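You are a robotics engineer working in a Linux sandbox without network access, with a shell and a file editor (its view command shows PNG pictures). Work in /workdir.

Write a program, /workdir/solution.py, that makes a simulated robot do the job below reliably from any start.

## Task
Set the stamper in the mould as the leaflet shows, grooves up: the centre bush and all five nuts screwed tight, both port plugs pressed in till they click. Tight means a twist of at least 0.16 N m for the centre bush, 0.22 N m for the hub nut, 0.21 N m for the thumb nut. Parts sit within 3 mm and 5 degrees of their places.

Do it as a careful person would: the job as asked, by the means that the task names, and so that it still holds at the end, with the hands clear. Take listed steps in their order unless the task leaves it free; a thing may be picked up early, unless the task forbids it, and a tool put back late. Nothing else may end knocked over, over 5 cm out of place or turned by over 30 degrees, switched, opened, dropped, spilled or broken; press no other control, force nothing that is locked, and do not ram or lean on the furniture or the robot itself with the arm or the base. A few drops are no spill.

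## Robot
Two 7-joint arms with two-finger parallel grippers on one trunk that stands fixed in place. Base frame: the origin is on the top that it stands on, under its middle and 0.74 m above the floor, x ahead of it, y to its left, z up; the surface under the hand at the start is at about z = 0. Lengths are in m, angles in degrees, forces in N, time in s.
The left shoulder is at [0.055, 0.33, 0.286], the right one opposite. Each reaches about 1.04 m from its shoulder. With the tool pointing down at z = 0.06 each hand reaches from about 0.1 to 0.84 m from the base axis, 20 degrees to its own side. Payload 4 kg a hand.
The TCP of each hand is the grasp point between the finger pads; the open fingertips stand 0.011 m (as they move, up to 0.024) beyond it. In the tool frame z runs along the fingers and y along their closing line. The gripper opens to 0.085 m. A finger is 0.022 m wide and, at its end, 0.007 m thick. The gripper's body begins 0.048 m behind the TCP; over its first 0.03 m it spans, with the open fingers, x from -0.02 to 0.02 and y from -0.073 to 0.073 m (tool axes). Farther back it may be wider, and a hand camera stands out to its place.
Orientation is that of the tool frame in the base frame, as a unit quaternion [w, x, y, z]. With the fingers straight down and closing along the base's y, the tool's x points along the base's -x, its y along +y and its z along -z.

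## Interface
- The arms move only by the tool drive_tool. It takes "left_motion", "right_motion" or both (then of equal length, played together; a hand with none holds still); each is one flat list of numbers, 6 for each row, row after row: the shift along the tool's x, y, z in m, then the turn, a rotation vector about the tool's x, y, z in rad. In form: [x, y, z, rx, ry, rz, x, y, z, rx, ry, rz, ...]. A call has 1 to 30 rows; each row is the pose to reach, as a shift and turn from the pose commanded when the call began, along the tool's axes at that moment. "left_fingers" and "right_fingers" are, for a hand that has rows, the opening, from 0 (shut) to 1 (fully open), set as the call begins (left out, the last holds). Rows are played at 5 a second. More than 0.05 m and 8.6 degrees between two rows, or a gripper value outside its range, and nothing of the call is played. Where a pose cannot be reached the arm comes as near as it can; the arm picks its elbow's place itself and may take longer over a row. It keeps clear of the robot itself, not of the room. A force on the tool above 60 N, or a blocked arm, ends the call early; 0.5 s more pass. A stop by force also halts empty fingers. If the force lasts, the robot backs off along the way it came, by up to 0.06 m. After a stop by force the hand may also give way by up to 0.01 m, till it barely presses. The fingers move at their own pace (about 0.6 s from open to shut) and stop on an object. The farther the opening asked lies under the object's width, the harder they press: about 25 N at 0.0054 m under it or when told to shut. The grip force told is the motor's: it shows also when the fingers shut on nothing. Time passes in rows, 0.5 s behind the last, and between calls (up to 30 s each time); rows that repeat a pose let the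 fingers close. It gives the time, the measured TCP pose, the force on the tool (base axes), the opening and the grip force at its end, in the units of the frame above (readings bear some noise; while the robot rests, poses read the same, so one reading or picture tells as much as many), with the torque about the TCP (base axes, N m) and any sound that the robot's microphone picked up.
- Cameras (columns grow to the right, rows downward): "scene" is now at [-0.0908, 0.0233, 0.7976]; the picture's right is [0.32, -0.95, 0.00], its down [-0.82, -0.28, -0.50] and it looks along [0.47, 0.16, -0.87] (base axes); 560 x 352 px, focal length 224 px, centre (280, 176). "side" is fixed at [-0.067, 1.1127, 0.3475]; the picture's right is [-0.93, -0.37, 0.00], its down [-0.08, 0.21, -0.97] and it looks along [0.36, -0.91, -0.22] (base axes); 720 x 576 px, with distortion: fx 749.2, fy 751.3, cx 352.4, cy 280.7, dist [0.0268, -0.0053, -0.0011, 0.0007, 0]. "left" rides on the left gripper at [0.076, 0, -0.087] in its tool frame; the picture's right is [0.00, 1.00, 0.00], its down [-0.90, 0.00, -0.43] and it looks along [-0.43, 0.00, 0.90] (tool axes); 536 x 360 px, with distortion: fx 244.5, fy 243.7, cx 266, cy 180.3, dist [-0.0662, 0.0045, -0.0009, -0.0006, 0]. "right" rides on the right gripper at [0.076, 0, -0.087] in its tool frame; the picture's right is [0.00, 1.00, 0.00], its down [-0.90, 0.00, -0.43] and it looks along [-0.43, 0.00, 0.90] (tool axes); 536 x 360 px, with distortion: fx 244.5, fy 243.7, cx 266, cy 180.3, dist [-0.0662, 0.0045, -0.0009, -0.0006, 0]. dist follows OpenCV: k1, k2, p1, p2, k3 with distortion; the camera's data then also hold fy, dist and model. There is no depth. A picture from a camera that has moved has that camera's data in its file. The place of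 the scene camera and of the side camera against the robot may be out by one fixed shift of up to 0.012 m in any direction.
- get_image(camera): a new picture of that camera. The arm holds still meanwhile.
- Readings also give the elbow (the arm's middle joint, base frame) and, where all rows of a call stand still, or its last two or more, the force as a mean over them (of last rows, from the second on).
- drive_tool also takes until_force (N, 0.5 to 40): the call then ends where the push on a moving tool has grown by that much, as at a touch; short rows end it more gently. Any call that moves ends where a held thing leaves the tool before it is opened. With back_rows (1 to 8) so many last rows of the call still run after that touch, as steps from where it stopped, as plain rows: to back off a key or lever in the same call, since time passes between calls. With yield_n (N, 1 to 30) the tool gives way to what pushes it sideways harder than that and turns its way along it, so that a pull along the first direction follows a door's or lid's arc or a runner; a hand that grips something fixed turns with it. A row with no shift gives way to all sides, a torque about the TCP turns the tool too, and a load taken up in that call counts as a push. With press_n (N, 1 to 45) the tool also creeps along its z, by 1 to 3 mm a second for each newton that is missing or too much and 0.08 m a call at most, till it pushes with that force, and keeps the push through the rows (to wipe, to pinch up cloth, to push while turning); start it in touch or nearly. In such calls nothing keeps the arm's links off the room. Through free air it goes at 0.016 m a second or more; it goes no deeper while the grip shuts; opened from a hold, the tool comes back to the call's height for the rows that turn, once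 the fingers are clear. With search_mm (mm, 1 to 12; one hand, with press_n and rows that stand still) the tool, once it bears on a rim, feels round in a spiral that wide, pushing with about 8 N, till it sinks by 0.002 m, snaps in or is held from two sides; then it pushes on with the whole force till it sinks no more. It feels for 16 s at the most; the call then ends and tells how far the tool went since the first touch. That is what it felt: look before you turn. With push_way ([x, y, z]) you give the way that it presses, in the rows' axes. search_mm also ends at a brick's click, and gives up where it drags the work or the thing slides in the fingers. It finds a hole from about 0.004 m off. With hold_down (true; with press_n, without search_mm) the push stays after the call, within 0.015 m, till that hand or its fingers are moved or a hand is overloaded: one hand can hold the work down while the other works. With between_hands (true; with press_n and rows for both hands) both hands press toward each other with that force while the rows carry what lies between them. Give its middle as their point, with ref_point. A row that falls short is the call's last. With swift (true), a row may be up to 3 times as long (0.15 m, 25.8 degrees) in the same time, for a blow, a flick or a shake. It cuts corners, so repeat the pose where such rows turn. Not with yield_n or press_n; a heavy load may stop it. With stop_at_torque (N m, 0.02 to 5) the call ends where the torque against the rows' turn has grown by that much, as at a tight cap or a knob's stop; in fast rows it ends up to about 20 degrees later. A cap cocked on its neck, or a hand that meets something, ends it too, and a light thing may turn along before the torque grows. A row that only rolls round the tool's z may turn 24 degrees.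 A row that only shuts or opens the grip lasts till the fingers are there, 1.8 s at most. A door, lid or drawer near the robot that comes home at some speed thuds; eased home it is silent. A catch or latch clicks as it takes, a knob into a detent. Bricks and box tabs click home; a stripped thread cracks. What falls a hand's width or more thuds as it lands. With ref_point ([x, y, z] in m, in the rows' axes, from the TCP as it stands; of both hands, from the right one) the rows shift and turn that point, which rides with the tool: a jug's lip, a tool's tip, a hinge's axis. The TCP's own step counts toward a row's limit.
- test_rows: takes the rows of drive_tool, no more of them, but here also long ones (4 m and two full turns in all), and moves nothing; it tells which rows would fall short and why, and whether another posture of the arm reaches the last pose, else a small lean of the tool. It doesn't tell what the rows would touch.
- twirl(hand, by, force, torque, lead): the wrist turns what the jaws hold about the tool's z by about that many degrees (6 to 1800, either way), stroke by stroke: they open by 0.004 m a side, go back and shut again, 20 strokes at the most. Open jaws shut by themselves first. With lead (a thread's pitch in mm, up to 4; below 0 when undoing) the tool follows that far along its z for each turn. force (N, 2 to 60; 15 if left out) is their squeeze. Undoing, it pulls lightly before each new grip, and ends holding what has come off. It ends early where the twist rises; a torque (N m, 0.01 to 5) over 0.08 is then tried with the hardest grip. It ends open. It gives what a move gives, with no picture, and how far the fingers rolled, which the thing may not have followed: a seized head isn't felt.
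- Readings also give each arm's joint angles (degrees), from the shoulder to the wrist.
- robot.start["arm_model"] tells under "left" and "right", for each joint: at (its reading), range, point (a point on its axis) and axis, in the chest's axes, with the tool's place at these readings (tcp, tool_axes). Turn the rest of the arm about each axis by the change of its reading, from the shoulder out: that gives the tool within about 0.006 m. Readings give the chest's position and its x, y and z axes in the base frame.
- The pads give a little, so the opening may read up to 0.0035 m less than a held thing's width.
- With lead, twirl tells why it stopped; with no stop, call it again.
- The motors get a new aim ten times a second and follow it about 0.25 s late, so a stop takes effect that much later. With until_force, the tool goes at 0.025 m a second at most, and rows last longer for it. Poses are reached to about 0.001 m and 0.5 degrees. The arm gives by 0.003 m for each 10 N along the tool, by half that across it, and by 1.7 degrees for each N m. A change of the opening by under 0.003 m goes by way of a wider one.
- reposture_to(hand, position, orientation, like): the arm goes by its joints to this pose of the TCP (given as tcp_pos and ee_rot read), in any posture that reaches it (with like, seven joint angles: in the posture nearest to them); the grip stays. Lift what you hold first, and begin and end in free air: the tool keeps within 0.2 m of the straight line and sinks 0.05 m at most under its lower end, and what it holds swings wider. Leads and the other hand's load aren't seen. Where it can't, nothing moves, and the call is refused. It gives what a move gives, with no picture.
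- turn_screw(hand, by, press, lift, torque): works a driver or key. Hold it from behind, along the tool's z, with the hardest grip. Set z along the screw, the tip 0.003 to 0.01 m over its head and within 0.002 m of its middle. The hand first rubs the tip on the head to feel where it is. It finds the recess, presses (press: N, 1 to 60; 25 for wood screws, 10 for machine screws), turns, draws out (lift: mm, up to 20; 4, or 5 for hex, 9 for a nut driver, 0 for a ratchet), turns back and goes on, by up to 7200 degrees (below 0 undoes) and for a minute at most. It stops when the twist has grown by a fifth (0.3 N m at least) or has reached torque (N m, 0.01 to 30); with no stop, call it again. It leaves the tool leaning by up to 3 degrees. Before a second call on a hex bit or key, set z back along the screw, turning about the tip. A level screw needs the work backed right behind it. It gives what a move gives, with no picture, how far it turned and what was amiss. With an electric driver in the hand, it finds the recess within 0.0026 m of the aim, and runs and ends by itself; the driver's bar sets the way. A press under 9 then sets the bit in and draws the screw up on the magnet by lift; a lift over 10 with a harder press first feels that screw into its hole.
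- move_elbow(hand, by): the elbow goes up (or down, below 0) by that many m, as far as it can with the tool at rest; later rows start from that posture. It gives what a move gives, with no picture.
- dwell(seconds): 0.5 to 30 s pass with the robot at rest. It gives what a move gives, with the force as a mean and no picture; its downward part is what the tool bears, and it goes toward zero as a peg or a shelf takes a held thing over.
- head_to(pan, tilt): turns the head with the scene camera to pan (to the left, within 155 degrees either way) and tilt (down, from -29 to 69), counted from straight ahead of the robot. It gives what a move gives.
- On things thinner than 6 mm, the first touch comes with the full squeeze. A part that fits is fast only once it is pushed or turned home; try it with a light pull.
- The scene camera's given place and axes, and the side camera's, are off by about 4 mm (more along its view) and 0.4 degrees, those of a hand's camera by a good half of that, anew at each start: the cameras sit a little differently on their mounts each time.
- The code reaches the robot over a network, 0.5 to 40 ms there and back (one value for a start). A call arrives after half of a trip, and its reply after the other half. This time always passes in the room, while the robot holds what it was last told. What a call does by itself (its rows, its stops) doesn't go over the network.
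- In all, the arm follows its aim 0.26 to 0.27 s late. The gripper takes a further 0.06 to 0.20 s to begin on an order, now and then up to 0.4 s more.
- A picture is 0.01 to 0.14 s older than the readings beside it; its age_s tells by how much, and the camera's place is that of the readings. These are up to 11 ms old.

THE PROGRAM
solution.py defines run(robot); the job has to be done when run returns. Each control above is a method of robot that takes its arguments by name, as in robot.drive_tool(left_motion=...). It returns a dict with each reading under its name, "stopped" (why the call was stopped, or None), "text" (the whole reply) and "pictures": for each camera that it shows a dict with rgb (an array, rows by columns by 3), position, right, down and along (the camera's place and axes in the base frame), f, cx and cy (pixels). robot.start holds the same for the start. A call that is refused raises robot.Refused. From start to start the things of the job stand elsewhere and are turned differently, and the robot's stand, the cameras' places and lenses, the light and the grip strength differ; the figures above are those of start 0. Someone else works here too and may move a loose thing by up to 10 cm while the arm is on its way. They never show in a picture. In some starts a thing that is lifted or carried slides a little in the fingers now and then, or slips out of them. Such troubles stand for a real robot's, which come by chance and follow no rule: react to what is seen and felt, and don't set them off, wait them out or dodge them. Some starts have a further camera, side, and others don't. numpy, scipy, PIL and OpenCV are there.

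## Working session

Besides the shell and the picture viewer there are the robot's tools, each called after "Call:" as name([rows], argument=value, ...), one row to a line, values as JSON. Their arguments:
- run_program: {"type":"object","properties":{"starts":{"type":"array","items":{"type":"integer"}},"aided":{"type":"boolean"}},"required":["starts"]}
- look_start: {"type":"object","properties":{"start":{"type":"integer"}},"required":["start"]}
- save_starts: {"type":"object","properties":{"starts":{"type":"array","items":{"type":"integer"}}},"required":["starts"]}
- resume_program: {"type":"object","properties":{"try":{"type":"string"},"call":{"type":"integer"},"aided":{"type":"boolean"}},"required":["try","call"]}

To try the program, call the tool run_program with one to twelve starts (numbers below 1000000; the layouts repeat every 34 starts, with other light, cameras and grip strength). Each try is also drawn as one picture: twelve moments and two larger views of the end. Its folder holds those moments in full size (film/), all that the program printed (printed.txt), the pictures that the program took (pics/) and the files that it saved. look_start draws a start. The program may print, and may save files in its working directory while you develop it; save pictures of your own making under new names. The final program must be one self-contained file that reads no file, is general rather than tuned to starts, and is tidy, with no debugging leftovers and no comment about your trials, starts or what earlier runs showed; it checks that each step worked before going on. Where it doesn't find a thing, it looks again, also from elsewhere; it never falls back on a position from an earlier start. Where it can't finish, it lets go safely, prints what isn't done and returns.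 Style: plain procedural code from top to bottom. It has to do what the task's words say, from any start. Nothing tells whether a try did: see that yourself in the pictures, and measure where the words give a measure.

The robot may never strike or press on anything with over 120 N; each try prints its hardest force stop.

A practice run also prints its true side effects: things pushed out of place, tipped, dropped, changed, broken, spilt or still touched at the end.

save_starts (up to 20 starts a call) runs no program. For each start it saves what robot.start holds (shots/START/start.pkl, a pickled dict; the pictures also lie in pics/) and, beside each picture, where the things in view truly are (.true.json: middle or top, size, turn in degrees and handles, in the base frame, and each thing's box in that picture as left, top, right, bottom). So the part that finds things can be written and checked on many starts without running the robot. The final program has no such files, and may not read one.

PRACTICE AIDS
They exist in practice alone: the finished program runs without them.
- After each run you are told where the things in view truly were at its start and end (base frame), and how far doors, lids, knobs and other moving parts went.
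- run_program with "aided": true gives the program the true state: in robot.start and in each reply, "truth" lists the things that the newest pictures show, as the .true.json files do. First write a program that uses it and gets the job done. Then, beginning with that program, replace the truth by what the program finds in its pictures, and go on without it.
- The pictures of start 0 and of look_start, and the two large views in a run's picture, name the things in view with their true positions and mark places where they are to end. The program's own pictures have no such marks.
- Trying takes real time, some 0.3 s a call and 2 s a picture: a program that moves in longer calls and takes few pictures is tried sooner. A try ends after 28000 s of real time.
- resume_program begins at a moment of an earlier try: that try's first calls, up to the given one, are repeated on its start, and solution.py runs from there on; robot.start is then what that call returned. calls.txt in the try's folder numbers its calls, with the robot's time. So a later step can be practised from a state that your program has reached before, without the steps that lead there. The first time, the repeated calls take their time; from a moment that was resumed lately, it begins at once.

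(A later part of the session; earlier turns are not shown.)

```bash
cd /workdir; cat src/5_handling.py
```

```text
# ---------------------------------------------------------------------------------------------
# Choosing how to take a part
# ---------------------------------------------------------------------------------------------

def like_poses(kind, pose, every_spin=False):
    """The same pose of a part, spun about its axis in the ways that leave it looking the same."""
    if kind == 'ring':
        return pose @ turn('z', np.arange(0, 360, 90))
    bearing = angle_of(pose[1, 2], pose[0, 2])
    spins = np.arange(0, 360, 10) - bearing
    if is_lying(kind, pose):
        spins = np.arange(0, 360, 10 if every_spin else 180)
    return shift(*pose[:3, 3]) @ turn('z', bearing) @ turn('y', tilt_of(pose)) @ turn('z', spins)


def side_grip(kind, lean, lying):
    """The tool's pose in the part's frame, a pad on either flank and the fingers at this angle to its axis.

    Where the part lies on the bench before or after, the pads reach no deeper than its flank.
    """
    low, high = np.multiply(PARTS[kind]['zone'], MM)
    frame = np.eye(4)
    if abs(lean) > 90:
        frame, lean = end_for_end(kind), wrap(lean + 180)
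        low, high = max(0.003, height_of(kind) - high), height_of(kind) - low
    along, across = cos(lean) + 1e-6, abs(sin(lean)) + 1e-6
    depth = 0.012
    if lying:
        depth = min(depth, (PARTS[kind]['width'] * MM / 2 - 0.0015 - PAD_HALF_WIDTH * along) / across)
    below = min(depth / along, PAD_HALF_WIDTH / across)
    above = min((PAD_LENGTH - depth) / along, PAD_HALF_WIDTH / across)
    z = max((low + high + below - above) / 2, low + depth * along + PAD_HALF_WIDTH * across)
    return frame @ shift(z=z) @ attitude(0, lean) @ shift(z=depth - fingertip(PARTS[kind]['width'] * MM))


def pad_contact(kind, grip, span):
    """What length of the part's axis lies well between the pads."""
    heights = np.arange(*PARTS[kind]['zone'], 0.25) * MM
    x, _, z = placed(inverse(grip), np.outer(heights, [0, 0, 1])).T
    return 0.00025 * ((abs(x) < PAD_HALF_WIDTH - 0.0005) & (z < fingertip(span) - 0.0005)).sum()


def grips_for(part, goal, cramped):
    """The grips to choose from, best first: (cost, the tool's pose in the part's frame, the span between the pads).

    For a cramped place there are also grips off the pads' middle, by the two ends, and farther along a rod.
    """
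    kind, span = part['kind'], PARTS[part['kind']]['width'] * MM
    lying = is_lying(kind, part['pose'])
    if kind == 'ring':
        # Across the band and a lug the pads have the leverage to hold the ring level.
        lug = turn('z', 45) @ shift(x=PARTS[kind]['bore'] * MM + span / 2)
        grips = [(abs(lean) / 4, lug @ turn('z', side) @ side_grip(kind, lean, False), span)
                 for side in (90, -90) for lean in (0, 10, -10, 20, -20)]
    elif lying or is_lying(kind, goal):
        grips = [(0, side_grip(kind, side * lean, True), span)
                 for side in (1, -1) for lean in range(20, 161, 10 if cramped else 5)]
    else:
        grips = [(abs(lean) / 8, side_grip(kind, lean + 180 * (tilt_of(part['pose']) > 90), False), span)
                 for lean in range(-48, 49, 8) if abs(lean) < 30 or kind != 'stamper']
    if cramped and lying and height_of(kind) < FULL_GAP - 0.006:
        across = shift(z=height_of(kind) / 2) @ turn('y', 90) @ turn('z', [90, -90])
        reach = shift(z=min(span / 2 - 0.0015, 0.012) - fingertip(height_of(kind)))
        grips += [(1, grip, height_of(kind)) for grip in across @ reach]
    if cramped:
        grips = [(cost + abs(x) / 4 + abs(y) + z / 3, grip @ shift(x * MM, y * MM, -z * MM), span)
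                 for cost, grip, span in grips for x in (0, 5, -5, 9, -9) for z in (0, 2.5, 5)
                 # Coming down on a round flank, a finger nudges the part aside.
                 for y in ((0, 4.5, -4.5) if lying and span != height_of(kind) else (0,))]
    contacts = [pad_contact(kind, grip, span) for _, grip, span in grips]
    slides = (0, 14, 27) if cramped and lying and kind in RODS else (0,)
    grips = [(cost + 0.015 / contact + slide / 20, shift(z=-slide * MM) @ grip, span) for slide in slides
             for (cost, grip, span), contact in zip(grips, contacts) if contact > min(0.004, span / 3)]
    return sorted(grips, key=lambda grip: grip[0])


def obstacles(part, exact=False):
    """Reliefs for a hand that works at the part: the one to stay out of, and two that it had better."""
    maps = relief([0 if exact else 0.002, 0.006, 0.012], part)
    return [maps[0] - 0.003 * exact] + maps[1:]


def takes(part, goal, cramped):
    """Ways to take the part, bound for such a goal, grip by grip: (costs, hand, picks, grip, finger gaps)."""
    kind, maps = part['kind'], obstacles(part)
    starts = like_poses(kind, part['pose'], cramped)
    if kind in TWO_WAY and is_lying(kind, part['pose']):
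        starts = np.concatenate([starts, starts @ end_for_end(kind)])
    for cost, grip, span in grips_for(part, goal, cramped):
        gaps, picks = (span, span + (0.006 if cramped else 0.011)), starts @ grip
        picks = picks[tilt_of(picks) > 85]
        picks = picks[headroom(maps[0], picks, hand_points(gaps)[::5]) > 0]
        for hand in HANDS if len(picks) else ():
            costs = cost + strain(hand, picks, gaps, maps) + effort(hand, picks) + 1.5 * state[hand]['parked']
            if costs.min() < 40:
                yield costs[costs < 40], hand, picks[costs < 40], grip, gaps


def varied(options):
    """The best of the options, in such an order that like ones do not follow each other."""
    costs, hands, picks, places = [np.array([option[i] for option in options]) for i in range(4)]
    chosen = []
    for _ in range(min(20, len(options))):
        best = np.argmin(costs)
        chosen.append(options[best])
        alike = 1.2 * (angle_between(picks, picks[best]) < 20) + 0.6 * (angle_between(places, places[best]) < 20)
        costs += (hands == hands[best]) * (0.2 + alike)
        costs[best] = np.inf
    return chosen


def plans(part, goals, cramped=False):
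    """Ways to bring the part to one of the goals: (cost, hand, legs). Notes each one's grip as it is given.

    The best come first; after a miss, others.
    """
    maps, ways, options = obstacles(part), itertools.islice(takes(part, goals[0], cramped), 500), []
    for costs, hand, picks, grip, gaps in sorted(ways, key=lambda way: way[0].min()):
        places = goals @ grip
        place_costs = strain(hand, places, gaps, maps)
        for cost, pick in zip(costs, picks):
            totals = cost + place_costs + effort(hand, places, pick)
            options += [(totals[i], hand, pick, places[i], grip, gaps)
                        for i in np.argsort(totals)[:12:3] if totals[i] < 50]
        if len(options) > 1500:
            break
    options, skipped = varied(options), 2 * misses(part)
    for cost, hand, pick, place, grip, gaps in options[skipped:] + options[:skipped]:
        part.update({'pose': pick @ inverse(grip), 'in hand': inverse(grip), 'gaps': gaps})
        for carry in routes(hand, above(pick, 0.03), above(place, 0.05), gaps[:1], part)[:1]:
            yield cost, hand, ([pick], carry, [place])


def misses(part):
    """How often a hand has gone for the part in vain where it is now."""
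    return int(sum(length(middle_of(part) - spot) < 0.008 for spot in part['missed at']))


def reach_for(part, goals, cramped):
    """Brings a hand over the part, ready to take it to one of the goals. Gives the hand, or None."""
    for _, hand, legs in plans(part, goals, cramped):
        pick = legs[0][0]
        if travel(hand, above(pick, top_of(part) + 0.05 - pick[2, 3]), part['gaps'][1], legs):
            return hand
    return None


def free_spots(part, near):
    """Spots of the mat with room for the part and in easy reach of both hands, the handiest first."""
    room = radius_of(part['kind']) + height_of(part['kind']) / 2 + 0.03
    spots = spots_near(state['mould']['pose'][:3, 3], 0.7, 0.02)
    spots = spots[(height_at(relief([room], part)[0], spots) == 0) & (spots[:, 0] > room + 0.11)]
    spans = np.array([length(spots[:, :2] - state[hand]['shoulder'][:2]) for hand in HANDS])
    cost, chosen = abs(spans - 0.45).max(0) + 0.3 * length(spots - near), []
    for _ in range(min(6, len(spots))):
        chosen.append(spots[np.argmin(cost)])
        cost += length(spots - chosen[-1]) < 0.12
    return chosen


def handy_rests(part, rests, goals):
    """The least cost of bringing the part from one of these poses to the goals, and the best of them in all spins."""
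    costs = np.array([next(plans(dict(part, pose=rest), goals), [np.inf])[0] for rest in rests])
    return costs.min(), [pose for rest in rests[costs < costs.min() + 2] for pose in like_poses(part['kind'], rest)]


def stopovers(part, goals):
    """Sets of resting poses for the part on free spots: one move short of the goals, then two moves short."""
    kind, tilt = part['kind'], tilt_of(part['pose'])
    upright, inverted, *lying = resting_poses(kind)
    better = [upright] if tilt < 135 and PARTS[kind]['profile'][0][0] > 8 else lying[::2]
    as_now = lying[::2] if is_lying(kind, part['pose']) else [inverted] if tilt > 90 else better
    stops = [(*handy_rests(part, shift(*spot) @ better, goals), spot) for spot in free_spots(part, middle_of(part))]
    stops = [(np.array(rests), spot) for _, rests, spot in sorted(stops, key=lambda stop: max(5, stop[0])) if rests]
    for rests, _ in stops:
        yield rests
    for onward, spot in stops:
        _, rests = handy_rests(part, shift(*spot) @ as_now, onward)
        if rests:
            yield np.array(rests)


# ---------------------------------------------------------------------------------------------
# Taking, carrying and putting
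# ---------------------------------------------------------------------------------------------

def measure_grip(hand, slide, tip):
    """Sees how the part lies in the fingers now: it may have slid (mm) between the pads and tipped about their line."""
    part, view = state[hand]['load'], snap(hand)
    spread = (slide, 0.5, slide, 4, tip, 1) if part['kind'] == 'ring' else (1.2, 0, slide, 0, tip, 0)
    pose, score = match([view], model_of(part), view['tool'] @ part['in hand'], spread, view['tool'] @ shift(z=0.012))
    if score > FAIR_MATCH:
        part['in hand'] = inverse(view['tool']) @ pose


def held_pose(hand):
    tool = state[hand]['pose'].copy()
    tool[:3, 3] = position_of(hand)
    return tool @ state[hand]['load']['in hand']


def let_go(hand):
    """Opens the fingers and rises clear. A part that had slipped from them is somewhere below."""
    part = state[hand]['load']
    pose, was_held = held_pose(hand), holds(hand)
    part.update({'pose': pose if was_held else None, 'last seen': pose[:3, 3], 'sure': False})
    state[hand]['load'] = None
    set_fingers(hand, part['gaps'][1])
    rise(hand, max(0.02, top_of(dict(part, pose=pose)) + 0.05 - position_of(hand)[2]))


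def sight_below(hand, part):
    """The part's pose as it shows from right over it, or None if it is not where it was."""
    kind, view = part['kind'], snap(hand)
    if kind == 'pin' and part['tray']:
        tray, score = match([view], model_of(part['tray']), part['tray']['pose'], (2, 2, 0, 0, 0, 1))
        pose = shift(*(tray @ part['slot'] - part['pose'])[:3, 3]) @ part['pose']
    else:
        swivel = 2 * (kind == 'ring' or is_lying(kind, part['pose']))
        pose, score = match([view], model_of(part), part['pose'], (3, 3, 0, 0, 0, swivel))
    if score > GOOD_MATCH and length(pose[:3, 3] - part['pose'][:3, 3]) < 0.008:
        return pose
    # Found here again after a miss, it is merely hard to see from above.
    return part['pose'] if misses(part) else None


def pick_up(hand, part):
    """From right over it: sees that the part is still there, grips it and lifts it. Gives whether it is held."""
    kind, pose = part['kind'], sight_below(hand, part)
    part['missed at'].append(middle_of(part))
    part['sure'] = False
    if pose is None:
        return False
    pick = pose @ inverse(part['in hand'])
    thin = kind == 'pin' and abs(tilt_of(pose) - 90) < 10  # for this the fingertips feel for the bench
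    touched = lower(hand, above(pick, -0.004 * thin), until_force=4 if thin else 8)
    if touched and position_of(hand)[2] > pick[2, 3] + 0.003:
        rise(hand, 0.05)
        return False
    if touched:
        rise(hand, position_of(hand)[2] + 0.0007 - state[hand]['pose'][2, 3])
    x, _, z = placed(inverse(pick), position_of(hand))[0]
    y = 0 if kind == 'ring' else middle_of(dict(part, pose=part['in hand']))[1]
    part['in hand'] = shift(-x, -y, -z) @ part['in hand']
    state[hand]['load'] = part
    set_fingers(hand, 0)
    if not holds(hand) or rise(hand, 0.03, until_force=20) or not holds(hand):
        let_go(hand)
        part['pose'] = pose
        return False
    part.update({'pose': None, 'tray': None, 'missed at': [], 'not at': []})
    if kind != 'pin' or is_lying(kind, pose):
        measure_grip(hand, 0.7, 2)
    return True


def carry_over(hand, goals, height, tip):
    """Holds the part squarely that high over one of the goals. Gives the tool's pose for the goal, or None.

    tip tells how far the part may have tipped in the fingers; with 0 it is not looked at.
    """
    part = state[hand]['load']
    for _ in range(4):
        _, place = go_to_best([hand], goals @ inverse(part['in hand']), 0, part['gaps'], obstacles(part, exact=True),
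                              height + 0.1 * radius_of(part['kind']))
        if place is None or not tip:
            return place
        goal = place @ part['in hand']
        measure_grip(hand, 2, tip)
        righted = goal @ inverse(part['in hand'])
        if angle_between(righted, place) < 4:
            return righted
    return None


def measure_over_mat(hand):
    """Sees how the part lies in the fingers with the plain mat behind it."""
    part = state[hand]['load']
    for spot in free_spots(part, position_of(hand)):
        spun = turn('z', np.arange(0, 360, 20)) @ shift(*-held_pose(hand)[:3, 3]) @ held_pose(hand)
        if not holds(hand) or carry_over(hand, shift(*spot[:2], 0.03) @ spun, 0.02, 14) is not None:
            return


def put(hand, goals, depth):
    """Sets the held part down at one of the goals, that far below a rim, and lets go. Gives whether it went in."""
    part = state[hand]['load']
    for attempt in range(5):
        # The pin mirrors the mould and hardly shows against it.
        look = attempt % 2 == 0 and part['kind'] != 'pin'
        if attempt and not look:
            measure_over_mat(hand)
        place = carry_over(hand, goals, depth + 0.012, 6 * look)
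        if place is None:
            break
        if lower(hand, above(place, depth + 0.005)):
            continue
        stop = lower(hand, above(place, -0.003), 0.003, until_force=6)
        if stop and holds(hand) and depth and held_pose(hand)[2, 3] - goals[0, 2, 3] > min(0.004, 0.4 * depth):
            stop = drive(hand, [state[hand]['pose']] * 2, press_n=10, search_mm=3 + attempt, push_way=downward(hand))
        short = held_pose(hand)[2, 3] - goals[0, 2, 3]
        if not holds(hand):
            break
        if short < max(0.6 * depth, 0.003 * ('sank' in str(stop)), 0.008 * (not depth)):
            let_go(hand)
            return True
        rise(hand, 0.012 + depth - short, until_force=20)
    # What has slipped out right over its place may have dropped in.
    return not holds(hand) and length((held_pose(hand) - goals[0])[:2, 3]) < 0.004


def set_down(hand):
    """Lowers the hand till what it holds touches whatever is below."""
    rise(hand, -position_of(hand)[2], until_force=5)


def set_aside(hand, goals):
    """Lays a part that will not go in on a free spot, to be gripped afresh; failing that, on what is below."""
    part = state[hand]['load']
    upright = [like_poses(part['kind'], shift(*spot)) for spot in free_spots(part, position_of(hand))]
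    for rests in itertools.chain(stopovers(dict(part, pose=held_pose(hand)), goals), upright):
        if not holds(hand) or put(hand, rests, 0):
            break
    if holds(hand):
        set_down(hand)


def ways_out(part):
    """The first strokes of the ways that bring a part to more room, best first: (shift, what of it is rolled)."""
    kind, pose = part['kind'], part['pose']
    floor, body = scenery(part)[1], placed(pose, innards(kind))
    spans, bearings = np.meshgrid(np.arange(0.002, 0.12, 0.004), np.arange(0, 360, 15))
    runs = shift(spans * cos(bearings), spans * sin(bearings))
    snags = headroom(floor, runs, body) < min(0, headroom(floor, np.eye(4), body)) - 0.002
    ends, across = placed(runs, body), unit(np.cross(pose[:3, 2], [0, 0, 1])) * is_lying(kind, pose)
    ground = np.median(height_at(floor, ends), -1, keepdims=True)
    crowding = sum((height_at(heights, ends) - ground).clip(0, 0.02).mean(-1)
                   for heights in relief([0.004, 0.008, 0.012, 0.016, 0.024, 0.04], part))
    rolls = runs[..., :3, 3] @ across
    cost = np.where(np.maximum.accumulate(snags, 1) | (spans < 0.008), np.inf, crowding)
    cost += 0.1 * spans + 0.1 * abs(rolls) + 0.3 * abs(runs[..., :3, 3] @ pose[:3, 2])
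    for best in sorted(enumerate(cost.argmin(1)), key=lambda best: cost[best]):
        shares = [1 / max(1, spans[best] / 0.05, abs(rolls[best]) / most) for most in (0.0145, 0.008, 0.005)]
        for share in np.unique(shares)[::-1] if np.isfinite(cost[best]) else ():
            yield share * runs[best][:3, 3], share * rolls[best] * across


def drag(part):
    """Draws a small part toward more room, with the shut fingertips pressed on its top. Gives whether a hand could."""
    kind, pose, maps = part['kind'], part['pose'], obstacles(part)
    if kind in WIDE or any(length(seat[:3, 3] - pose[:3, 3]) < 0.004 for seat in seats_of(kind)):
        return False
    widest = [z * MM for radius, z in PARTS[kind]['profile'] if radius * MM == radius_of(kind)]
    tops = placed(pose, np.outer(np.linspace(min(widest), max(widest), 5), [0, 0, 1]))
    tops[:, 2] = tops[:, 2] + radius_of(kind) if is_lying(kind, pose) else top_of(part)
    which, azimuth, lean, roll, aside = grid(range(5), range(0, 360, 15), range(-24, 25, 12), (0, 12, -12),
                                             (0, 7, -7, 10, -10))
    presses = shift(*tops[which].T) @ attitude(azimuth, lean, roll) @ shift(aside * MM, 0, -fingertip(0))
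    cost = (which - 2) ** 2 + (abs(lean) + abs(roll)) / 6 + abs(aside) / 4
    ways, skipped = list(ways_out(part)), 4 * misses(part)
    for run, rolled in ways[skipped:] + ways[:skipped]:
        # What rolls goes half as far as the fingertips, and has to stay under them.
        stroke = shift(*run + rolled)
        x, y, _ = placed(inverse(stroke @ presses), (tops[which] + run)[:, None])[:, 0].T
        able = (abs(x) < np.maximum(8.5, abs(aside) + 0.5) * MM) & (abs(y) < 0.006)
        end_costs = [strain(hand, stroke @ presses[able], [0], maps) for hand in HANDS]
        hand, start = go_to_best(HANDS, presses[able], cost[able] + end_costs, [0], maps, 0.03)
        if hand:
            if lower(hand, above(start, -0.004), 0.004, until_force=3):
                drive(hand, [state[hand]['pose']] * 3, press_n=6, push_way=downward(hand))
                glide(hand, stroke @ state[hand]['pose'], 0.003, until_force=15)
            rise(hand, 0.04)
            return True
    return False


def uncover(part):
    """Takes the stamper or the ring to a free spot if it overhangs the part. Gives whether it was tried."""
    for cover in state['things']:
        if (cover['kind'] in WIDE and part['kind'] not in WIDE and not cover['done']
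                and cover['pose'] is not None and length((middle_of(cover) - middle_of(part))[:2]) < 0.14):
            spots = free_spots(cover, cover['pose'][:3, 3])
            if spots and (cover['sure'] or seek(cover)):
                move(cover, np.concatenate([like_poses(cover['kind'], shift(*spot)) for spot in spots]), 0)
                return True
    return False


def move(part, goals, depth):
    """One go at bringing a part to a goal, or else nearer to it. Gives the hand that has let it go there, or None."""
    part['sure'], spot, patient = False, middle_of(part), misses(part) < 7
    if misses(part) in (3, 6) and (uncover(part) or drag(part)):
        part['missed at'].append(spot)
        return None
    for cramped in (False, True) if patient else ():
        if not any(any(takes(part, rest, cramped)) for rest in resting_poses(part['kind'])[[0, -1]]):
            continue
        for targets in itertools.chain([goals], stopovers(part, goals)):
            hand = reach_for(part, targets, cramped)
            if hand is None:
                continue
            arrived = pick_up(hand, part) and put(hand, targets, depth if targets is goals else 0)
            if holds(hand):
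                set_aside(hand, goals)
            if state[hand]['load']:
                let_go(hand)
            return hand if arrived and targets is goals else None
    part['missed at' if patient and (drag(part) or uncover(part)) else 'not at'].append(spot)
    return None


# ---------------------------------------------------------------------------------------------
# Screwing and pressing
# ---------------------------------------------------------------------------------------------

def come_over(part, tips, gap, over):
    """Brings a hand upright over a part. Gives it, and its pose with the fingertips at the point `tips`."""
    poses = shift(*tips) @ attitude(np.arange(0, 360, 15)) @ shift(z=-fingertip(gap))
    twists = np.array([to_polar(hand, poses)[:, 3] for hand in HANDS])
    gaps = (gap, gap + 0.011) if gap else (0,)
    hand, pose = go_to_best(HANDS, poses, abs(twists) / 40, gaps, relief([0.002], part), over)
    if hand is None:
        raise RuntimeError(f'no hand can get over the {part["kind"]}')
    return hand, pose


def screw_tight(part, home):
    """Turns a part down its thread till it takes a twist well over the one asked. Gives whether it does."""
    spec = PARTS[part['kind']]
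    lead, twist = spec['thread']
    tips = placed(home, [0, 0, (spec['zone'][0] + (6 if part['kind'] == 'bush' else 3.5)) * MM])[0]
    hand, pose = come_over(part, tips, spec['width'] * MM, 0.035)
    stop = lower(hand, pose, until_force=8)
    for _ in range(7):
        if stop:
            break
        reply = state['robot'].twirl(hand=hand, by=900, force=15, torque=round(1.6 * twist, 3), lead=lead)
        state['readings'], stop = reply, reply['stopped']
        take_over_pose(hand, 0.001)
        set_fingers(hand, (spec['width'] + 11) * MM)
        glide(hand, shift(*pose[:3, 3]) @ attitude(yaw_of(state[hand]['pose'])), 0.002)
    rise(hand, 0.04)
    unwind(hand)
    return 'rose to the torque' in str(stop)


def press_home(part, home, force):
    """Presses on a part's top with the shut fingertips. Gives whether it is then as low as it should be."""
    top = placed(home, [-PARTS[part['kind']]['bore'] * MM, 0, height_of(part['kind'])])[0]
    hand, pose = come_over(part, top, 0, 0.03)
    set_fingers(hand, 0)
    lower(hand, above(pose, 0.016))
    touched = lower(hand, above(pose, -0.006), 0.002, until_force=4)
    if touched:
        drive(hand, [state[hand]['pose']] * 8, press_n=force)
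    height = position_of(hand)[2] - pose[2, 3]
    rise(hand, 0.04)
    return bool(touched) and abs(height) < 0.002
```

```bash
cd /workdir; cat src/1_models.py src/2_motion.py
```

```text
"""Sets a stamper in its mould, step by step as the leaflet shows.

Lengths are in m and angles in degrees. A pose is a 4 x 4 matrix in the base frame; a thing's own
frame has its origin in the middle of its foot and z up.
"""
import functools
import itertools

import cv2
import numpy as np
from scipy.spatial.transform import Rotation

MM = 0.001
HANDS = ('left', 'right')
SIDE = {'left': 1, 'right': -1}
OTHER = {'left': 'right', 'right': 'left'}

# The robot
UPPER_ARM, FOREARM, WRIST_TO_TCP = 0.421, 0.314, 0.3095
FULL_GAP, PAD_HALF_WIDTH, PAD_LENGTH = 0.085, 0.011, 0.0375
CAMERA_MOUNT = np.array([[0, -0.90266, -0.43035, 0.0756],
                         [1, 0, 0, 0],
                         [0, -0.43035, 0.90266, -0.0869],
                         [0, 0, 0, 1]])

# The mould and the two trays, in their own frames (mm)
PLATE_TOP, PLATEN_TOP, STUD_TOP, TRAY_TOP = 28, 58, 82, 26
STUDS = [(82, 82), (-82, -82), (82, -82), (-82, 82)]
BOLTS = [(107, 45), (-107, -45), (107, -45), (-107, 45)]
PILLAR_HOLES = [(85, 135), (85, -135)]
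PORTS = {'red': (-45, 135), 'blue': (-45, -135)}
TRAY_SLOTS = {
    'sleeve tray': [('sleeve', x, 25, TRAY_TOP) for x in (-100, -50, 0, 50)]
                   + [('pin', -20, -25, 4), ('pillar', 100, -25, 8), ('pillar', 40, -25, 8)],
    'nut tray': [('thumb nut', x, 25, TRAY_TOP) for x in (100, 50, 0, -50)]}

# The parts (mm). profile: (radius, height) from foot to top; bore: radius of the hole along the
# axis; width: between the pads; zone: the heights between which the pads may lie. levels: the
# foot's height in the mould where it meets the rim of its seat, where it is let go, and at home.
# thread: its lead, and the twist (N m) that counts as tight.
PLUG = dict(profile=[(4.3, 0), (4.3, 14), (11, 14), (11, 34)], bore=0, width=22, zone=(17, 34),
            levels=(28, 18, 14))
PARTS = {
    'bush': dict(profile=[(14.8, 0), (14.8, 30), (10.8, 30), (10.8, 54)], bore=4, colour='brass',
                 width=21.5, zone=(33, 54), levels=(58, 33, 28), thread=(1.5, 0.16)),
    'stamper': dict(profile=[(100, 0), (100, 1), (18, 1), (18, 13)], bore=12, colour='steel',
                    width=36, zone=(3.5, 13), levels=(82, 58, 58)),
    'hub nut': dict(profile=[(20, 0), (20, 14)], bore=12, colour='black',
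                    width=40, zone=(3, 14), levels=(82, 76, 71), thread=(1.5, 0.22)),
    'pin': dict(profile=[(2, 0), (3.5, 3), (3.5, 73), (2, 76)], bore=0, colour='glint',
                width=7, zone=(50, 73), levels=(85, 41, 28)),
    'sleeve': dict(profile=[(9, 0), (9, 31)], bore=5, colour='black',
                   width=18, zone=(12, 31), levels=(82, 28, 28)),
    'ring': dict(profile=[(106, 0), (106, 12)], bore=88, colour='orange',
                 width=41.5, zone=(2.5, 12), levels=(82, 59, 59)),
    'thumb nut': dict(profile=[(8.5, 0), (8.5, 5), (14, 5), (14, 16)], bore=4.5, colour='brass',
                      width=27.5, zone=(3, 16), levels=(83, 79, 71), thread=(1.25, 0.21)),
    'pillar': dict(profile=[(6.5, 0), (6.5, 18), (11, 18), (11, 87), (8, 90)], bore=0, colour='gleam',
                   width=22, zone=(45, 86), levels=(28, 10, 10)),
    'red plug': dict(PLUG, colour='red'),
    'blue plug': dict(PLUG, colour='blue')}
RODS, WIDE = ('pin', 'pillar'), ('stamper', 'ring')
TWO_WAY = ('hub nut', 'pin', 'sleeve')  # both their ends are alike

# The leaflet's steps in their order: a part and its place in the mould
STEPS = ([(kind, (0, 0)) for kind in ('bush', 'stamper', 'hub nut', 'pin')]
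         + [('sleeve', stud) for stud in STUDS] + [('ring', (0, 0))]
         + [('thumb nut', stud) for stud in STUDS] + [('pillar', hole) for hole in PILLAR_HOLES]
         + [(f'{colour} plug', port) for colour, port in PORTS.items()])

# How well a thing must match a picture to be beyond doubt, to be believed, and to be worth a thought
CLEAR_MATCH, GOOD_MATCH, FAIR_MATCH = 0.7, 0.57, 0.35

# What the program knows as it goes: the robot, its last readings, both hands and the things found.
state = {}


# ---------------------------------------------------------------------------------------------
# Poses and shapes
# ---------------------------------------------------------------------------------------------

def shift(x=0.0, y=0.0, z=0.0):
    """A pure shift; arrays give a stack of poses."""
    x, y, z = np.broadcast_arrays(x, y, z)
    pose = np.tile(np.eye(4), x.shape + (1, 1))
    pose[..., 0, 3], pose[..., 1, 3], pose[..., 2, 3] = x, y, z
    return pose


def turn(axis, angle):
    """A pure turn about 'x', 'y' or 'z'; an array gives a stack of poses."""
    i, j = {'x': (1, 2), 'y': (2, 0), 'z': (0, 1)}[axis]
    pose = np.tile(np.eye(4), np.shape(angle) + (1, 1))
    pose[..., i, i] = pose[..., j, j] = cos(angle)
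    pose[..., j, i], pose[..., i, j] = sin(angle), -sin(angle)
    return pose


def sin(angle):
    return np.sin(np.radians(angle))


def cos(angle):
    return np.cos(np.radians(angle))


def angle_of(y, x):
    return np.degrees(np.arctan2(y, x))


def wrap(angle):
    return (angle + 180) % 360 - 180


def length(vectors):
    return np.sqrt(dot(vectors, vectors))


def unit(vectors):
    return vectors / (length(vectors)[..., None] + 1e-12)


def dot(a, b):
    return np.einsum('...i,...i', a, b)


def inverse(pose):
    return np.linalg.inv(pose)


def rotated(pose, vectors):
    return vectors @ np.swapaxes(pose[..., :3, :3], -1, -2)


def placed(pose, points):
    """Points given in a frame (or in each of a stack of frames), in the frame around it."""
    return rotated(pose, np.atleast_2d(points)) + pose[..., None, :3, 3]


def nudge(step):
    """The pose for a shift (m) and a rotation vector (rad), six numbers in all."""
    pose = shift(*step.T[:3])
    pose[..., :3, :3] = Rotation.from_rotvec(step[..., 3:]).as_matrix()
    return pose


def tilt_of(pose):
    return np.degrees(np.arccos(np.clip(pose[..., 2, 2], -1, 1)))


def yaw_of(pose):
    return angle_of(pose[..., 1, 0], pose[..., 0, 0])


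def angle_between(a, b):
    trace = (a[..., :3, :3] * b[..., :3, :3]).sum((-1, -2))
    return np.degrees(np.arccos(np.clip((trace - 1) / 2, -1, 1)))


def attitude(azimuth, lean=0.0, roll=0.0):
    """A tool that points down, its camera toward azimuth; lean swings the camera upward."""
    return turn('z', azimuth) @ turn('x', roll) @ turn('y', -np.asarray(lean)) @ turn('x', 180)


def grid(*axes):
    return [values.ravel() for values in np.meshgrid(*axes, indexing='ij')]


def circle(x, y, z, radius, count=16):
    """Points of a level circle given in mm, each with its tangent: count x 6, in m."""
    a = np.arange(count) * 360 / count
    points = np.c_[x + radius * cos(a), y + radius * sin(a), np.full(count, z)] * MM
    return np.c_[points, -sin(a), cos(a), np.zeros(count)]


def line(start, end, count):
    """Points of a straight line given in mm, each with its tangent."""
    start, way = np.array(start, float), np.subtract(end, start)
    points = start + way * (np.arange(count)[:, None] + 0.5) / count
    return np.c_[points * MM, np.tile(unit(way), (count, 1))]


def rectangle(half_x, half_y, z, pitch):
    corners = [(half_x, half_y, z), (-half_x, half_y, z), (-half_x, -half_y, z), (half_x, -half_y, z)]
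    return np.vstack([line(corners[i - 1], corners[i], int(2 * (half_x if i % 2 else half_y) / pitch))
                      for i in range(4)])


def drum(x, y, radius, low, high):
    count = 12 if radius < 30 else 32
    return np.vstack([circle(x, y, z, radius, count)[:, :3] for z in (low, high)])


def block(xs, ys, zs):
    return np.column_stack(grid(xs, ys, zs)) * MM


def height_of(kind):
    return PARTS[kind]['profile'][-1][1] * MM


def radius_of(kind):
    return max(radius for radius, _ in PARTS[kind]['profile']) * MM


def end_for_end(kind):
    """A part turned over about its middle, in its own frame."""
    return shift(z=height_of(kind)) @ turn('y', 180)


def is_lying(kind, pose):
    return 20 < tilt_of(pose) < 160 and kind not in WIDE


def middle_of(thing):
    return placed(thing['pose'], [0, 0, height_of(thing['kind']) / 2])[0]


def top_of(thing):
    return placed(thing['pose'], np.vstack(pieces(thing['kind'])))[:, 2].max()


@functools.lru_cache
def pieces(kind):
    """A thing's body as convex pieces, each given by its corner points."""
    if kind == 'mould':
        return ([block((-120, 120), (-160, 160), (0, PLATE_TOP)), drum(0, 0, 86, 0, PLATEN_TOP)]
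                + [drum(x, y, 4, 0, STUD_TOP) for x, y in STUDS] + [drum(x, y, 6, 0, PLATE_TOP + 3) for x, y in BOLTS])
    if kind in TRAY_SLOTS:
        pegs = [drum(x, y, 2.5, 0, TRAY_TOP + 6) for _, x, y, z in TRAY_SLOTS[kind] if z == TRAY_TOP]
        return [block((-130, 130), (-52, 52), (0, TRAY_TOP))] + pegs
    if kind == 'leaflet':  # it leans back from its foot
        return [block((8 * i - 4, 200), (-360, 280), (0, 16 * i + 16)) for i in range(18)]
    if kind == 'stamper stand':
        return [drum(0, 0, 60, 0, 8), drum(0, 0, 45, 0, 44), drum(0, 0, 10, 0, 51)]
    if kind == 'ring stand':
        return [block((-20, 20), (-54, 54), (0, 8))] + [block((-100, 100), (y, y + 16), (0, 25)) for y in (-70, 54)]
    if kind == 'ring':
        band = np.stack([circle(0, 0, z, r, 32)[:, :3] for r in (88, 106) for z in (0, 12)], 1)
        return ([np.vstack([band[i - 1], band[i]]) for i in range(32)]
                + [drum(x, y, 13.5, 0, 12) for x, y in STUDS])
    profile = PARTS[kind]['profile']
    return [np.vstack([drum(0, 0, r0, z0, z0), drum(0, 0, r1, z1, z1)])
            for (r0, z0), (r1, z1) in zip(profile, profile[1:]) if z1 > z0]


def fingertip(gap):
    """How far the fingertips stand beyond the TCP at this opening."""
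    return np.sqrt(0.0575 ** 2 - (gap / 2 - 0.0057) ** 2) - 0.0331


@functools.lru_cache
def hand_pieces(gap):
    """The hand as convex pieces in the tool frame, each given by points over its skin."""
    tip, pad = fingertip(gap) / MM, gap / 2 / MM
    # Each piece runs between two sections (z, half of x, least y, most y) and has that many layers.
    finger = [((tip, 11, pad, pad + 7.5), (tip - 38, 11, pad, pad + 7.5), 6),
              ((tip - 6, 7, pad + 7, pad + 9), (tip - 38, 8, pad + 7, pad + 19), 5),
              ((tip - 37, 14, pad, pad + 20), (tip - 52, 19, pad, pad + 32), 3),
              ((tip - 52, 19, pad, pad + 32), (-85, 20, 8, 70), 4)]
    body = [((-50, 20, 0, 30), (-85, 30, 0, 40), 2),
            ((-85, 42, 0, 42), (-350, 44, 0, 44), 12)]
    result = []
    for first, last, layers in finger + body:
        points = np.vstack([block(np.linspace(-x, x, 4), (y0, y1), z)
                            for z, x, y0, y1 in np.linspace(first, last, layers)])
        result += [points, points * [1, -1, 1]]
    return result + [block((45, 70, 98), (-25, 0, 25), (-78, -100, -125))]


def hand_points(gaps):
    """Points over the hand's skin at each of these openings."""
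    return np.vstack([piece for gap in gaps for piece in hand_pieces(gap)])


# ---------------------------------------------------------------------------------------------
# What the arms can reach, and what is in their way
# ---------------------------------------------------------------------------------------------

MAP_CELL, MAP_CORNER, MAP_SHAPE = 0.002, np.array([-0.2, -1.1]), (1100, 600)


def relief(margins, *without, keep_out=True):
    """Height maps of the bench with all things known but those given, one for each margin around them.

    For moving they also hold the zones to keep out of; for seeing, the robot's own feet.
    """
    bodies = [placed(thing['pose'], piece) for thing in state['things']
              if thing['pose'] is not None and id(thing) not in map(id, without) for piece in pieces(thing['kind'])]
    if keep_out and state['mould']['pose'] is not None:
        # Behind the mat is a wall; beside it stand other benches.
        around = [block((360, 900), (-1500, 1500), (0, 2000))]
        around += [block((-400, 600), (side * 680, side * 1500), (0, 190)) for side in (1, -1)]
        bodies += [placed(state['mould']['pose'], piece) for piece in around]
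    if not keep_out:
        bodies += [drum(*state[hand]['shoulder'][:2] / MM, 48, 0, 300) for hand in HANDS] + [drum(0, 0, 55, 0, 110)]
    heights = np.zeros(MAP_SHAPE, np.float32)
    for body in sorted(bodies, key=lambda points: points[:, 2].max()):
        corners = np.round((body[:, :2] - MAP_CORNER) / MAP_CELL).astype(np.int32)
        cv2.fillConvexPoly(heights, cv2.convexHull(corners), float(body[:, 2].max()))
    return [widened(heights, margin) for margin in margins]


def widened(heights, margin):
    return cv2.dilate(heights, cv2.getStructuringElement(cv2.MORPH_ELLIPSE, (2 * round(margin / MAP_CELL) + 1,) * 2))


def height_at(heights, points):
    cells = np.round((points[..., :2] - MAP_CORNER) / MAP_CELL).astype(int)
    return heights[cells[..., 1].clip(0, MAP_SHAPE[0] - 1), cells[..., 0].clip(0, MAP_SHAPE[1] - 1)]


def headroom(heights, poses, points):
    """For each pose, how far the lowest of the points that ride with it stays over the relief."""
    points = placed(poses, points)
    return (points[..., 2] - height_at(heights, points)).min(-1)


def to_polar(hand, poses):
    """Poses as the wrist's distance and bearing from the shoulder, height, twist, lean and roll."""
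    wrist = poses[..., :3, 3] - WRIST_TO_TCP * poses[..., :3, 2] - state[hand]['shoulder']
    bearing = angle_of(wrist[..., 1], wrist[..., 0])
    azimuth = angle_of(poses[..., 0, 1], -poses[..., 1, 1])
    return np.stack([length(wrist[..., :2]), bearing, poses[..., 2, 3], wrap(azimuth - bearing),
                     angle_of(poses[..., 2, 0], -poses[..., 2, 2]),
                     -np.degrees(np.arcsin(poses[..., 2, 1]))], -1)


def from_polar(hand, polar):
    distance, bearing, z, twist, lean, roll = np.moveaxis(np.asarray(polar, float), -1, 0)
    poses = attitude(bearing + twist, lean, roll)
    wrist = state[hand]['shoulder'][:2] + np.stack([distance * cos(bearing), distance * sin(bearing)], -1)
    poses[..., :2, 3] = wrist + WRIST_TO_TCP * poses[..., :2, 2]
    poses[..., 2, 3] = z
    return poses


def posture(hand, poses):
    """With the elbow up: how many degrees the joints keep from their ends, and the elbow's place."""
    along, across = poses[:, :3, 2], poses[:, :3, 0]
    wrist = poses[:, :3, 3] - WRIST_TO_TCP * along - state[hand]['shoulder']
    out, up = unit(wrist * [1, 1, 0]), np.array([0, 0, 1.0])
    fold = (length(wrist) ** 2 - UPPER_ARM ** 2 - FOREARM ** 2) / (2 * UPPER_ARM * FOREARM)
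    j4 = np.degrees(np.arccos(fold.clip(-1, 1)))
    j2 = (angle_of(length(wrist[:, :2]), wrist[:, 2])
          - angle_of(FOREARM * sin(j4), UPPER_ARM + FOREARM * cos(j4)))
    forearm = sin(j2 + j4)[:, None] * out + cos(j2 + j4)[:, None] * up
    sideways = np.cross(up, out)
    j5 = angle_of(dot(along, sideways), dot(along, np.cross(sideways, forearm)))
    j6 = np.degrees(np.arccos(dot(along, forearm).clip(-1, 1)))
    j7 = angle_of(dot(across, np.cross(along, forearm)), dot(across, forearm))
    _, bearing, _, twist, _, _ = to_polar(hand, poses).T
    slack = np.min([100 + SIDE[hand] * bearing, 144.7 - j4, j4 - 10, 100 - abs(j5), 113 - j6, j6 - 12,
                    160 - abs(j7), 170 - abs(twist)], 0)
    return slack, state[hand]['shoulder'] + UPPER_ARM * (sin(j2)[:, None] * out + cos(j2)[:, None] * up)


def distance_to_rod(points, start, end):
    way = np.subtract(end, start)
    share = (dot(points - start, way) / dot(way, way)).clip(0, 1)
    return length(points - start - share[..., None] * way)


def body_clearance(hand, poses, points, elbows):
    """For each pose, how far the points that ride with the tool keep from the robot itself."""
    points = placed(poses, points)
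    rods = [(state[h]['shoulder'] * [1, 1, 0], state[h]['shoulder'], 0.05) for h in HANDS]
    rods += [(state[hand]['shoulder'], elbows[:, None], 0.05),
             ((0, 0, 0), (0, 0, 0.05), 0.055), ((0, 0, 0.09), (0.07, 0, 0.09), 0.03),
             ((0, 0, 0.1), (-0.1, 0, 0.8), 0.03)]
    return np.min([distance_to_rod(points, a, b).min(-1) - radius for a, b, radius in rods], 0)


def strain(hand, poses, gaps, maps):
    """How awkward each pose of the tool is: infinite where it cannot or must not be taken."""
    slack, elbows = posture(hand, poses)
    points = hand_points(gaps)
    cost = np.where((slack > 0) & (tilt_of(poses) > 85), np.interp(slack, [0, 3, 15], [8, 1, 0]), np.inf)
    cost += ((180 - tilt_of(poses)) / 45) ** 4 + (to_polar(hand, poses)[:, 3] / 140) ** 4
    for heights, price, every in zip(maps[:1] + maps, (np.inf, np.inf, 3, 1), (7, 1, 3, 3)):
        able = np.isfinite(cost)
        cost[able] += np.where(headroom(heights, poses[able], points[::every]) > 0.0005, 0, price)
    able = np.isfinite(cost)
    if able.any():
        clearance = body_clearance(hand, poses[able], points[::3], elbows[able])
        cost[able] += np.where(clearance > 0.003, 6 * np.maximum(0, 1 - clearance / 0.06) ** 2, np.inf)
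    return cost


def effort(hand, poses, start=None):
    """A small cost for the way from the start (or from where the hand is) to each pose."""
    change = abs(to_polar(hand, poses) - to_polar(hand, state[hand]['pose'] if start is None else start))
    return change[..., 1] / 100 + change[..., 3] / 200


def row_marks(path):
    """How many full rows it takes to each pose of a path."""
    rows = np.maximum(length(np.diff(path[:, :3, 3], axis=0)) / 0.044, angle_between(path[:-1], path[1:]) / 8)
    return np.r_[0, np.cumsum(rows + 1e-6)]


def in_rows(path, pace):
    """Rows along a path of poses at that share of full speed, easing in and out."""
    marks = row_marks(path) / pace
    shares = np.r_[0.5, np.ones(max(0, int(np.ceil(marks[-1] - 1.15)))), 0.5, 0.15]
    at = np.interp(np.cumsum(shares) / shares.sum() * marks[-1], marks, np.arange(len(path)))
    before = np.minimum(at.astype(int), len(path) - 2)
    return np.array([between(path[i], path[i + 1], t - i) for i, t in zip(before, at)])


def between(start, end, share):
    spin = Rotation.from_matrix(start[:3, :3].T @ end[:3, :3]).as_rotvec()
    pose = start @ nudge(np.r_[0, 0, 0, share * spin])
    pose[:3, 3] += share * (end[:3, 3] - start[:3, 3])
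    return pose


def riders(gaps, load):
    """Points of the hand and of what it holds, in the tool frame."""
    points = hand_points(gaps)[::3]
    if load is None:
        return points
    body = np.vstack(pieces(load['kind']))
    body[:, 2] -= 0.2 * length(body[:, :2])  # a wide part may tip in the fingers
    return np.vstack([points, placed(load['in hand'], body)])


def routes(hand, start, goal, gaps, load, choosy=True):
    """Rows of the ways from start to goal that swing about the shoulder and pass over everything, shortest first.

    If choosy, only those that keep within the arm's reach and well clear of the robot itself.
    """
    points = riders(gaps, load)
    heights, = relief([0.014], load)
    first, last = to_polar(hand, start), to_polar(hand, goal)
    share = np.linspace(0, 1, 61)[:, None]
    bulge = np.minimum(1, 4 * np.minimum(share, 1 - share))[:, 0]
    found = []
    for distance in (None, 0.3, 0.42, 0.55):
        polar = first + (last - first) * share
        if distance:
            polar[:, 3:] = (first + (last - first) * (2 * share - 0.5).clip(0, 1))[:, 3:]
            polar[:, 0] += bulge * (distance - polar[:, 0])
        path = from_polar(hand, polar)
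        needed, marks = path[:, 2, 3] + 0.015 - headroom(heights, path, points), row_marks(path)
        needed = np.where(abs(marks - marks[:, None]) < 0.8, needed, 0).max(1).clip(path[:, 2, 3])
        path[:, 2, 3] = np.minimum(np.maximum.accumulate(needed), np.maximum.accumulate(needed[::-1])[::-1])
        path = np.concatenate([[start], path, [goal]])
        slack, elbows = posture(hand, path)
        clearance = body_clearance(hand, path, points, elbows)
        easy = slack.min() >= min(-3, slack[0] - 1) and clearance.min() >= min(0.03, *clearance[[0, -1]] - 0.004)
        if easy or not choosy:
            found.append(in_rows(path, 0.4 if load and load['kind'] in WIDE else 1))
    return sorted(found, key=len)


# ---------------------------------------------------------------------------------------------
# Moving
# ---------------------------------------------------------------------------------------------

def reading(hand, name):
    return np.array(state['readings'][f'{hand}_{name}'], float)[()]


def position_of(hand):
    return reading(hand, 'tcp_pos') - state[hand]['bias']


def as_rows(hand, poses):
    """The rows that take a hand through the poses, from the pose commanded now."""
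    steps = inverse(state[hand]['pose']) @ np.asarray(poses)
    return np.c_[steps[:, :3, 3], Rotation.from_matrix(steps[:, :3, :3]).as_rotvec()]


def motion(hand, rows):
    return {f'{hand}_motion': rows.round(6).ravel().tolist()}


def camera_pose(picture):
    pose = shift(*picture['position'])
    pose[:3, :3] = np.column_stack([picture['right'], picture['down'], picture['along']])
    return pose


def tool_pose(picture):
    """The tool's pose, from the place of its camera."""
    pose = camera_pose(picture) @ inverse(CAMERA_MOUNT)
    pose[:3, :3] = Rotation.from_matrix(pose[:3, :3]).as_matrix()
    return pose


def take_over_pose(hand, doubt):
    """Takes the measured pose as the commanded one, which it is to within the doubt."""
    state[hand]['pose'] = tool_pose(state['robot'].get_image(camera=hand)['pictures'][hand])
    state[hand]['variance'] = doubt ** 2


def drive(hand, poses, gap=None, **options):
    """Plays the poses as rows. Gives why the call ended early, or None."""
    arm, poses = state[hand], np.asarray(poses)
    if gap is not None:
        options[f'{hand}_fingers'] = float(gap / FULL_GAP)
    for part in np.array_split(poses, -(-len(poses) // 30)):
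        track = np.concatenate([[arm['pose']], part])
        reply = state['readings'] = state['robot'].drive_tool(**motion(hand, as_rows(hand, part)), **options)
        state['clicks'] += any(word in str(reply.get('heard')) for word in ('snap', 'click'))
        stop = reply['stopped'] or ('out of reach' if 'out of reach' in reply['text'] else None)
        arm['pose'] = part[-1].copy()
        if stop and "row's line" in stop:
            arm['pose'][2, 3] = position_of(hand)[2] - 0.0003 * reading(hand, 'wrist_force')[2]
        elif stop or 'press_n' in options:
            take_over_pose(hand, 0.0003 if stop else 0.002)
            arm['pose'][2, 3] -= 0 if stop else 0.00035 * reading(hand, 'wrist_force')[2]
        else:
            # The tool rests scattered about the commanded pose, the more so the faster it came.
            steps = length(np.diff(track[:, :3, 3], axis=0))
            arm['variance'] += (0.0015 * steps.sum()) ** 2
            if steps.sum() > 0.003 and length(reading(hand, 'wrist_force')) < 5:
                scatter = 0.0005 if steps[-3:].max() < 0.0035 else 0.0013
                gain = arm['variance'] / (arm['variance'] + scatter ** 2)
                arm['pose'][:3, 3] += gain * (position_of(hand) - arm['pose'][:3, 3])
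                arm['variance'] *= 1 - gain
        if stop:
            return stop
    return None


def glide(hand, goal, step=0.02, **options):
    """Goes straight to the goal in even rows."""
    start = state[hand]['pose']
    count = int(max(length(goal[:3, 3] - start[:3, 3]) / step, angle_between(start, goal) / 6)) + 1
    return drive(hand, [between(start, goal, (i + 1) / count) for i in range(count)], **options)


def above(pose, by):
    return shift(z=by) @ pose


def downward(hand):
    return (-state[hand]['pose'][2, :3]).tolist()


def rise(hand, by, **options):
    return glide(hand, above(state[hand]['pose'], by), 0.012, **options)


def lower(hand, goal, step=0.012, **options):
    """Comes down on the goal from right above it, the last few millimetres slowly."""
    way = max(0, state[hand]['pose'][2, 3] - goal[2, 3])
    heights = np.r_[np.arange(0, min(way, 0.006), min(step, 0.002)), np.arange(0.006, way, step), way]
    return drive(hand, above(goal, heights[::-1]), **options)


def set_fingers(hand, gap):
    """Opens or shuts the fingers, and gives the opening that they come to."""
    drive(hand, [state[hand]['pose']], gap)
    return float(reading(hand, 'finger_gap'))


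def holds(hand):
    part = state[hand]['load']
    return part is not None and abs(reading(hand, 'finger_gap') - part['gaps'][0]) < 0.004


def playable(hand, *legs):
    """Whether the robot says that it can take the hand along these legs from where it is."""
    rows = as_rows(hand, [pose for leg in legs for pose in leg[::-max(3, -(-len(leg) // 12))][::-1]])
    # The test takes turns at face value: they have to run on past half a turn, and end before a full one.
    for i in range(1, len(rows)):
        onward = rows[i, 3:] - 2 * np.pi * unit(rows[i, 3:])
        if length(onward - rows[i - 1, 3:]) < length(rows[i, 3:] - rows[i - 1, 3:]):
            rows[i, 3:] = onward
    rows = rows[np.maximum.accumulate(length(rows[:, 3:])) < 5.2]
    try:
        reply = state['robot'].test_rows(**motion(hand, rows))
    except state['robot'].Refused:
        return False
    return f'{hand} hand would fall short' not in reply


def straighten(hand):
    """Brings the elbow, which wanders off to one side as the hand swings and turns, back over the arm."""
    arm = state[hand]
    _, elbows = posture(hand, arm['pose'][None])
    if abs(reading(hand, 'joint angles')[2]) < 40 and length(elbows[0] - reading(hand, 'elbow')) < 0.15:
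        return
    room = headroom(relief([0.04], arm['load'])[0], arm['pose'], riders((0, FULL_GAP), arm['load']))
    if room < 0.05:
        rise(hand, min(0.05 - room, 0.12))
    _, bearing, _, twist, _, _ = -SIDE[hand] * to_polar(hand, arm['pose'])
    try:
        state['readings'] = state['robot'].reposture_to(
            hand=hand, position=(arm['pose'][:3, 3] + arm['bias']).tolist(), like=[bearing, 25, 0, 90, 0, 65, twist],
            orientation=np.roll(Rotation.from_matrix(arm['pose'][:3, :3]).as_quat(), 1).tolist())
        take_over_pose(hand, 0.001)
    except state['robot'].Refused:
        pass


def travel(hand, goal, gap=None, then=()):
    """Takes the hand through the air to the goal, if it can go on from there along the legs in `then`."""
    arm = state[hand]
    straighten(hand)
    gaps = [reading(hand, 'finger_gap')] + [gap] * (gap is not None)
    for rows in routes(hand, arm['pose'], goal, gaps, arm['load']):
        if not state[OTHER[hand]]['parked']:
            park(OTHER[hand])
        if playable(hand, rows, *then):
            arm['parked'] = False
            return drive(hand, rows, gap) is None
        if then and playable(hand, rows):
            break
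    return False


def unwind(hand):
    """Rolls the wrist back toward the middle of its range."""
    roll = -SIDE[hand] * reading(hand, 'joint angles')[6]
    if abs(roll) > 80:
        drive(hand, state[hand]['pose'] @ turn('z', np.sign(roll) * np.arange(20, abs(roll) - 40, 20)))


def park(hand):
    """Swings an arm out to its own side, clear of the bench and of the other arm."""
    arm = state[hand]
    goal = from_polar(hand, [0.42, 100 * SIDE[hand], 0.25, 0, 0, 0])
    for attempt in range(5):
        straighten(hand)
        for rows in routes(hand, arm['pose'], goal, [reading(hand, 'finger_gap')], arm['load'], choosy=not attempt):
            if playable(hand, rows):
                arm['parked'] = drive(hand, rows) is None
                break
        if arm['parked']:
            return
        rise(hand, 0.04)
        unwind(hand)
        polar = to_polar(hand, arm['pose'])
        polar[:2] += np.clip([0.42, 0] - polar[:2], [-0.03, -15], [0.03, 15])
        glide(hand, from_polar(hand, polar), until_force=10)
    raise RuntimeError(f'the {hand} arm cannot be moved out of the way')


def go_to_best(hands, poses, cost, gaps, maps, over):
    """Takes one of the hands so far over the handiest of the poses. Gives that hand and pose, or None twice.

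    An empty hand opens to the widest of the gaps on its way.
    """
    costs = cost + np.array([strain(hand, poses, gaps, maps) + effort(hand, poses) + 2 * state[hand]['parked']
                             for hand in hands])
    for _ in range(12):
        which, best = np.unravel_index(np.argmin(costs), costs.shape)
        hand, pose = hands[which], poses[best]
        if np.isinf(costs[which, best]) or state[hand]['load'] and not holds(hand):
            break
        if travel(hand, above(pose, over), None if state[hand]['load'] else max(gaps), then=[[pose]]):
            return hand, pose
        costs[which] += 3 * (angle_between(poses, pose) < 35)
        costs[which, best] = np.inf
    return None, None
```

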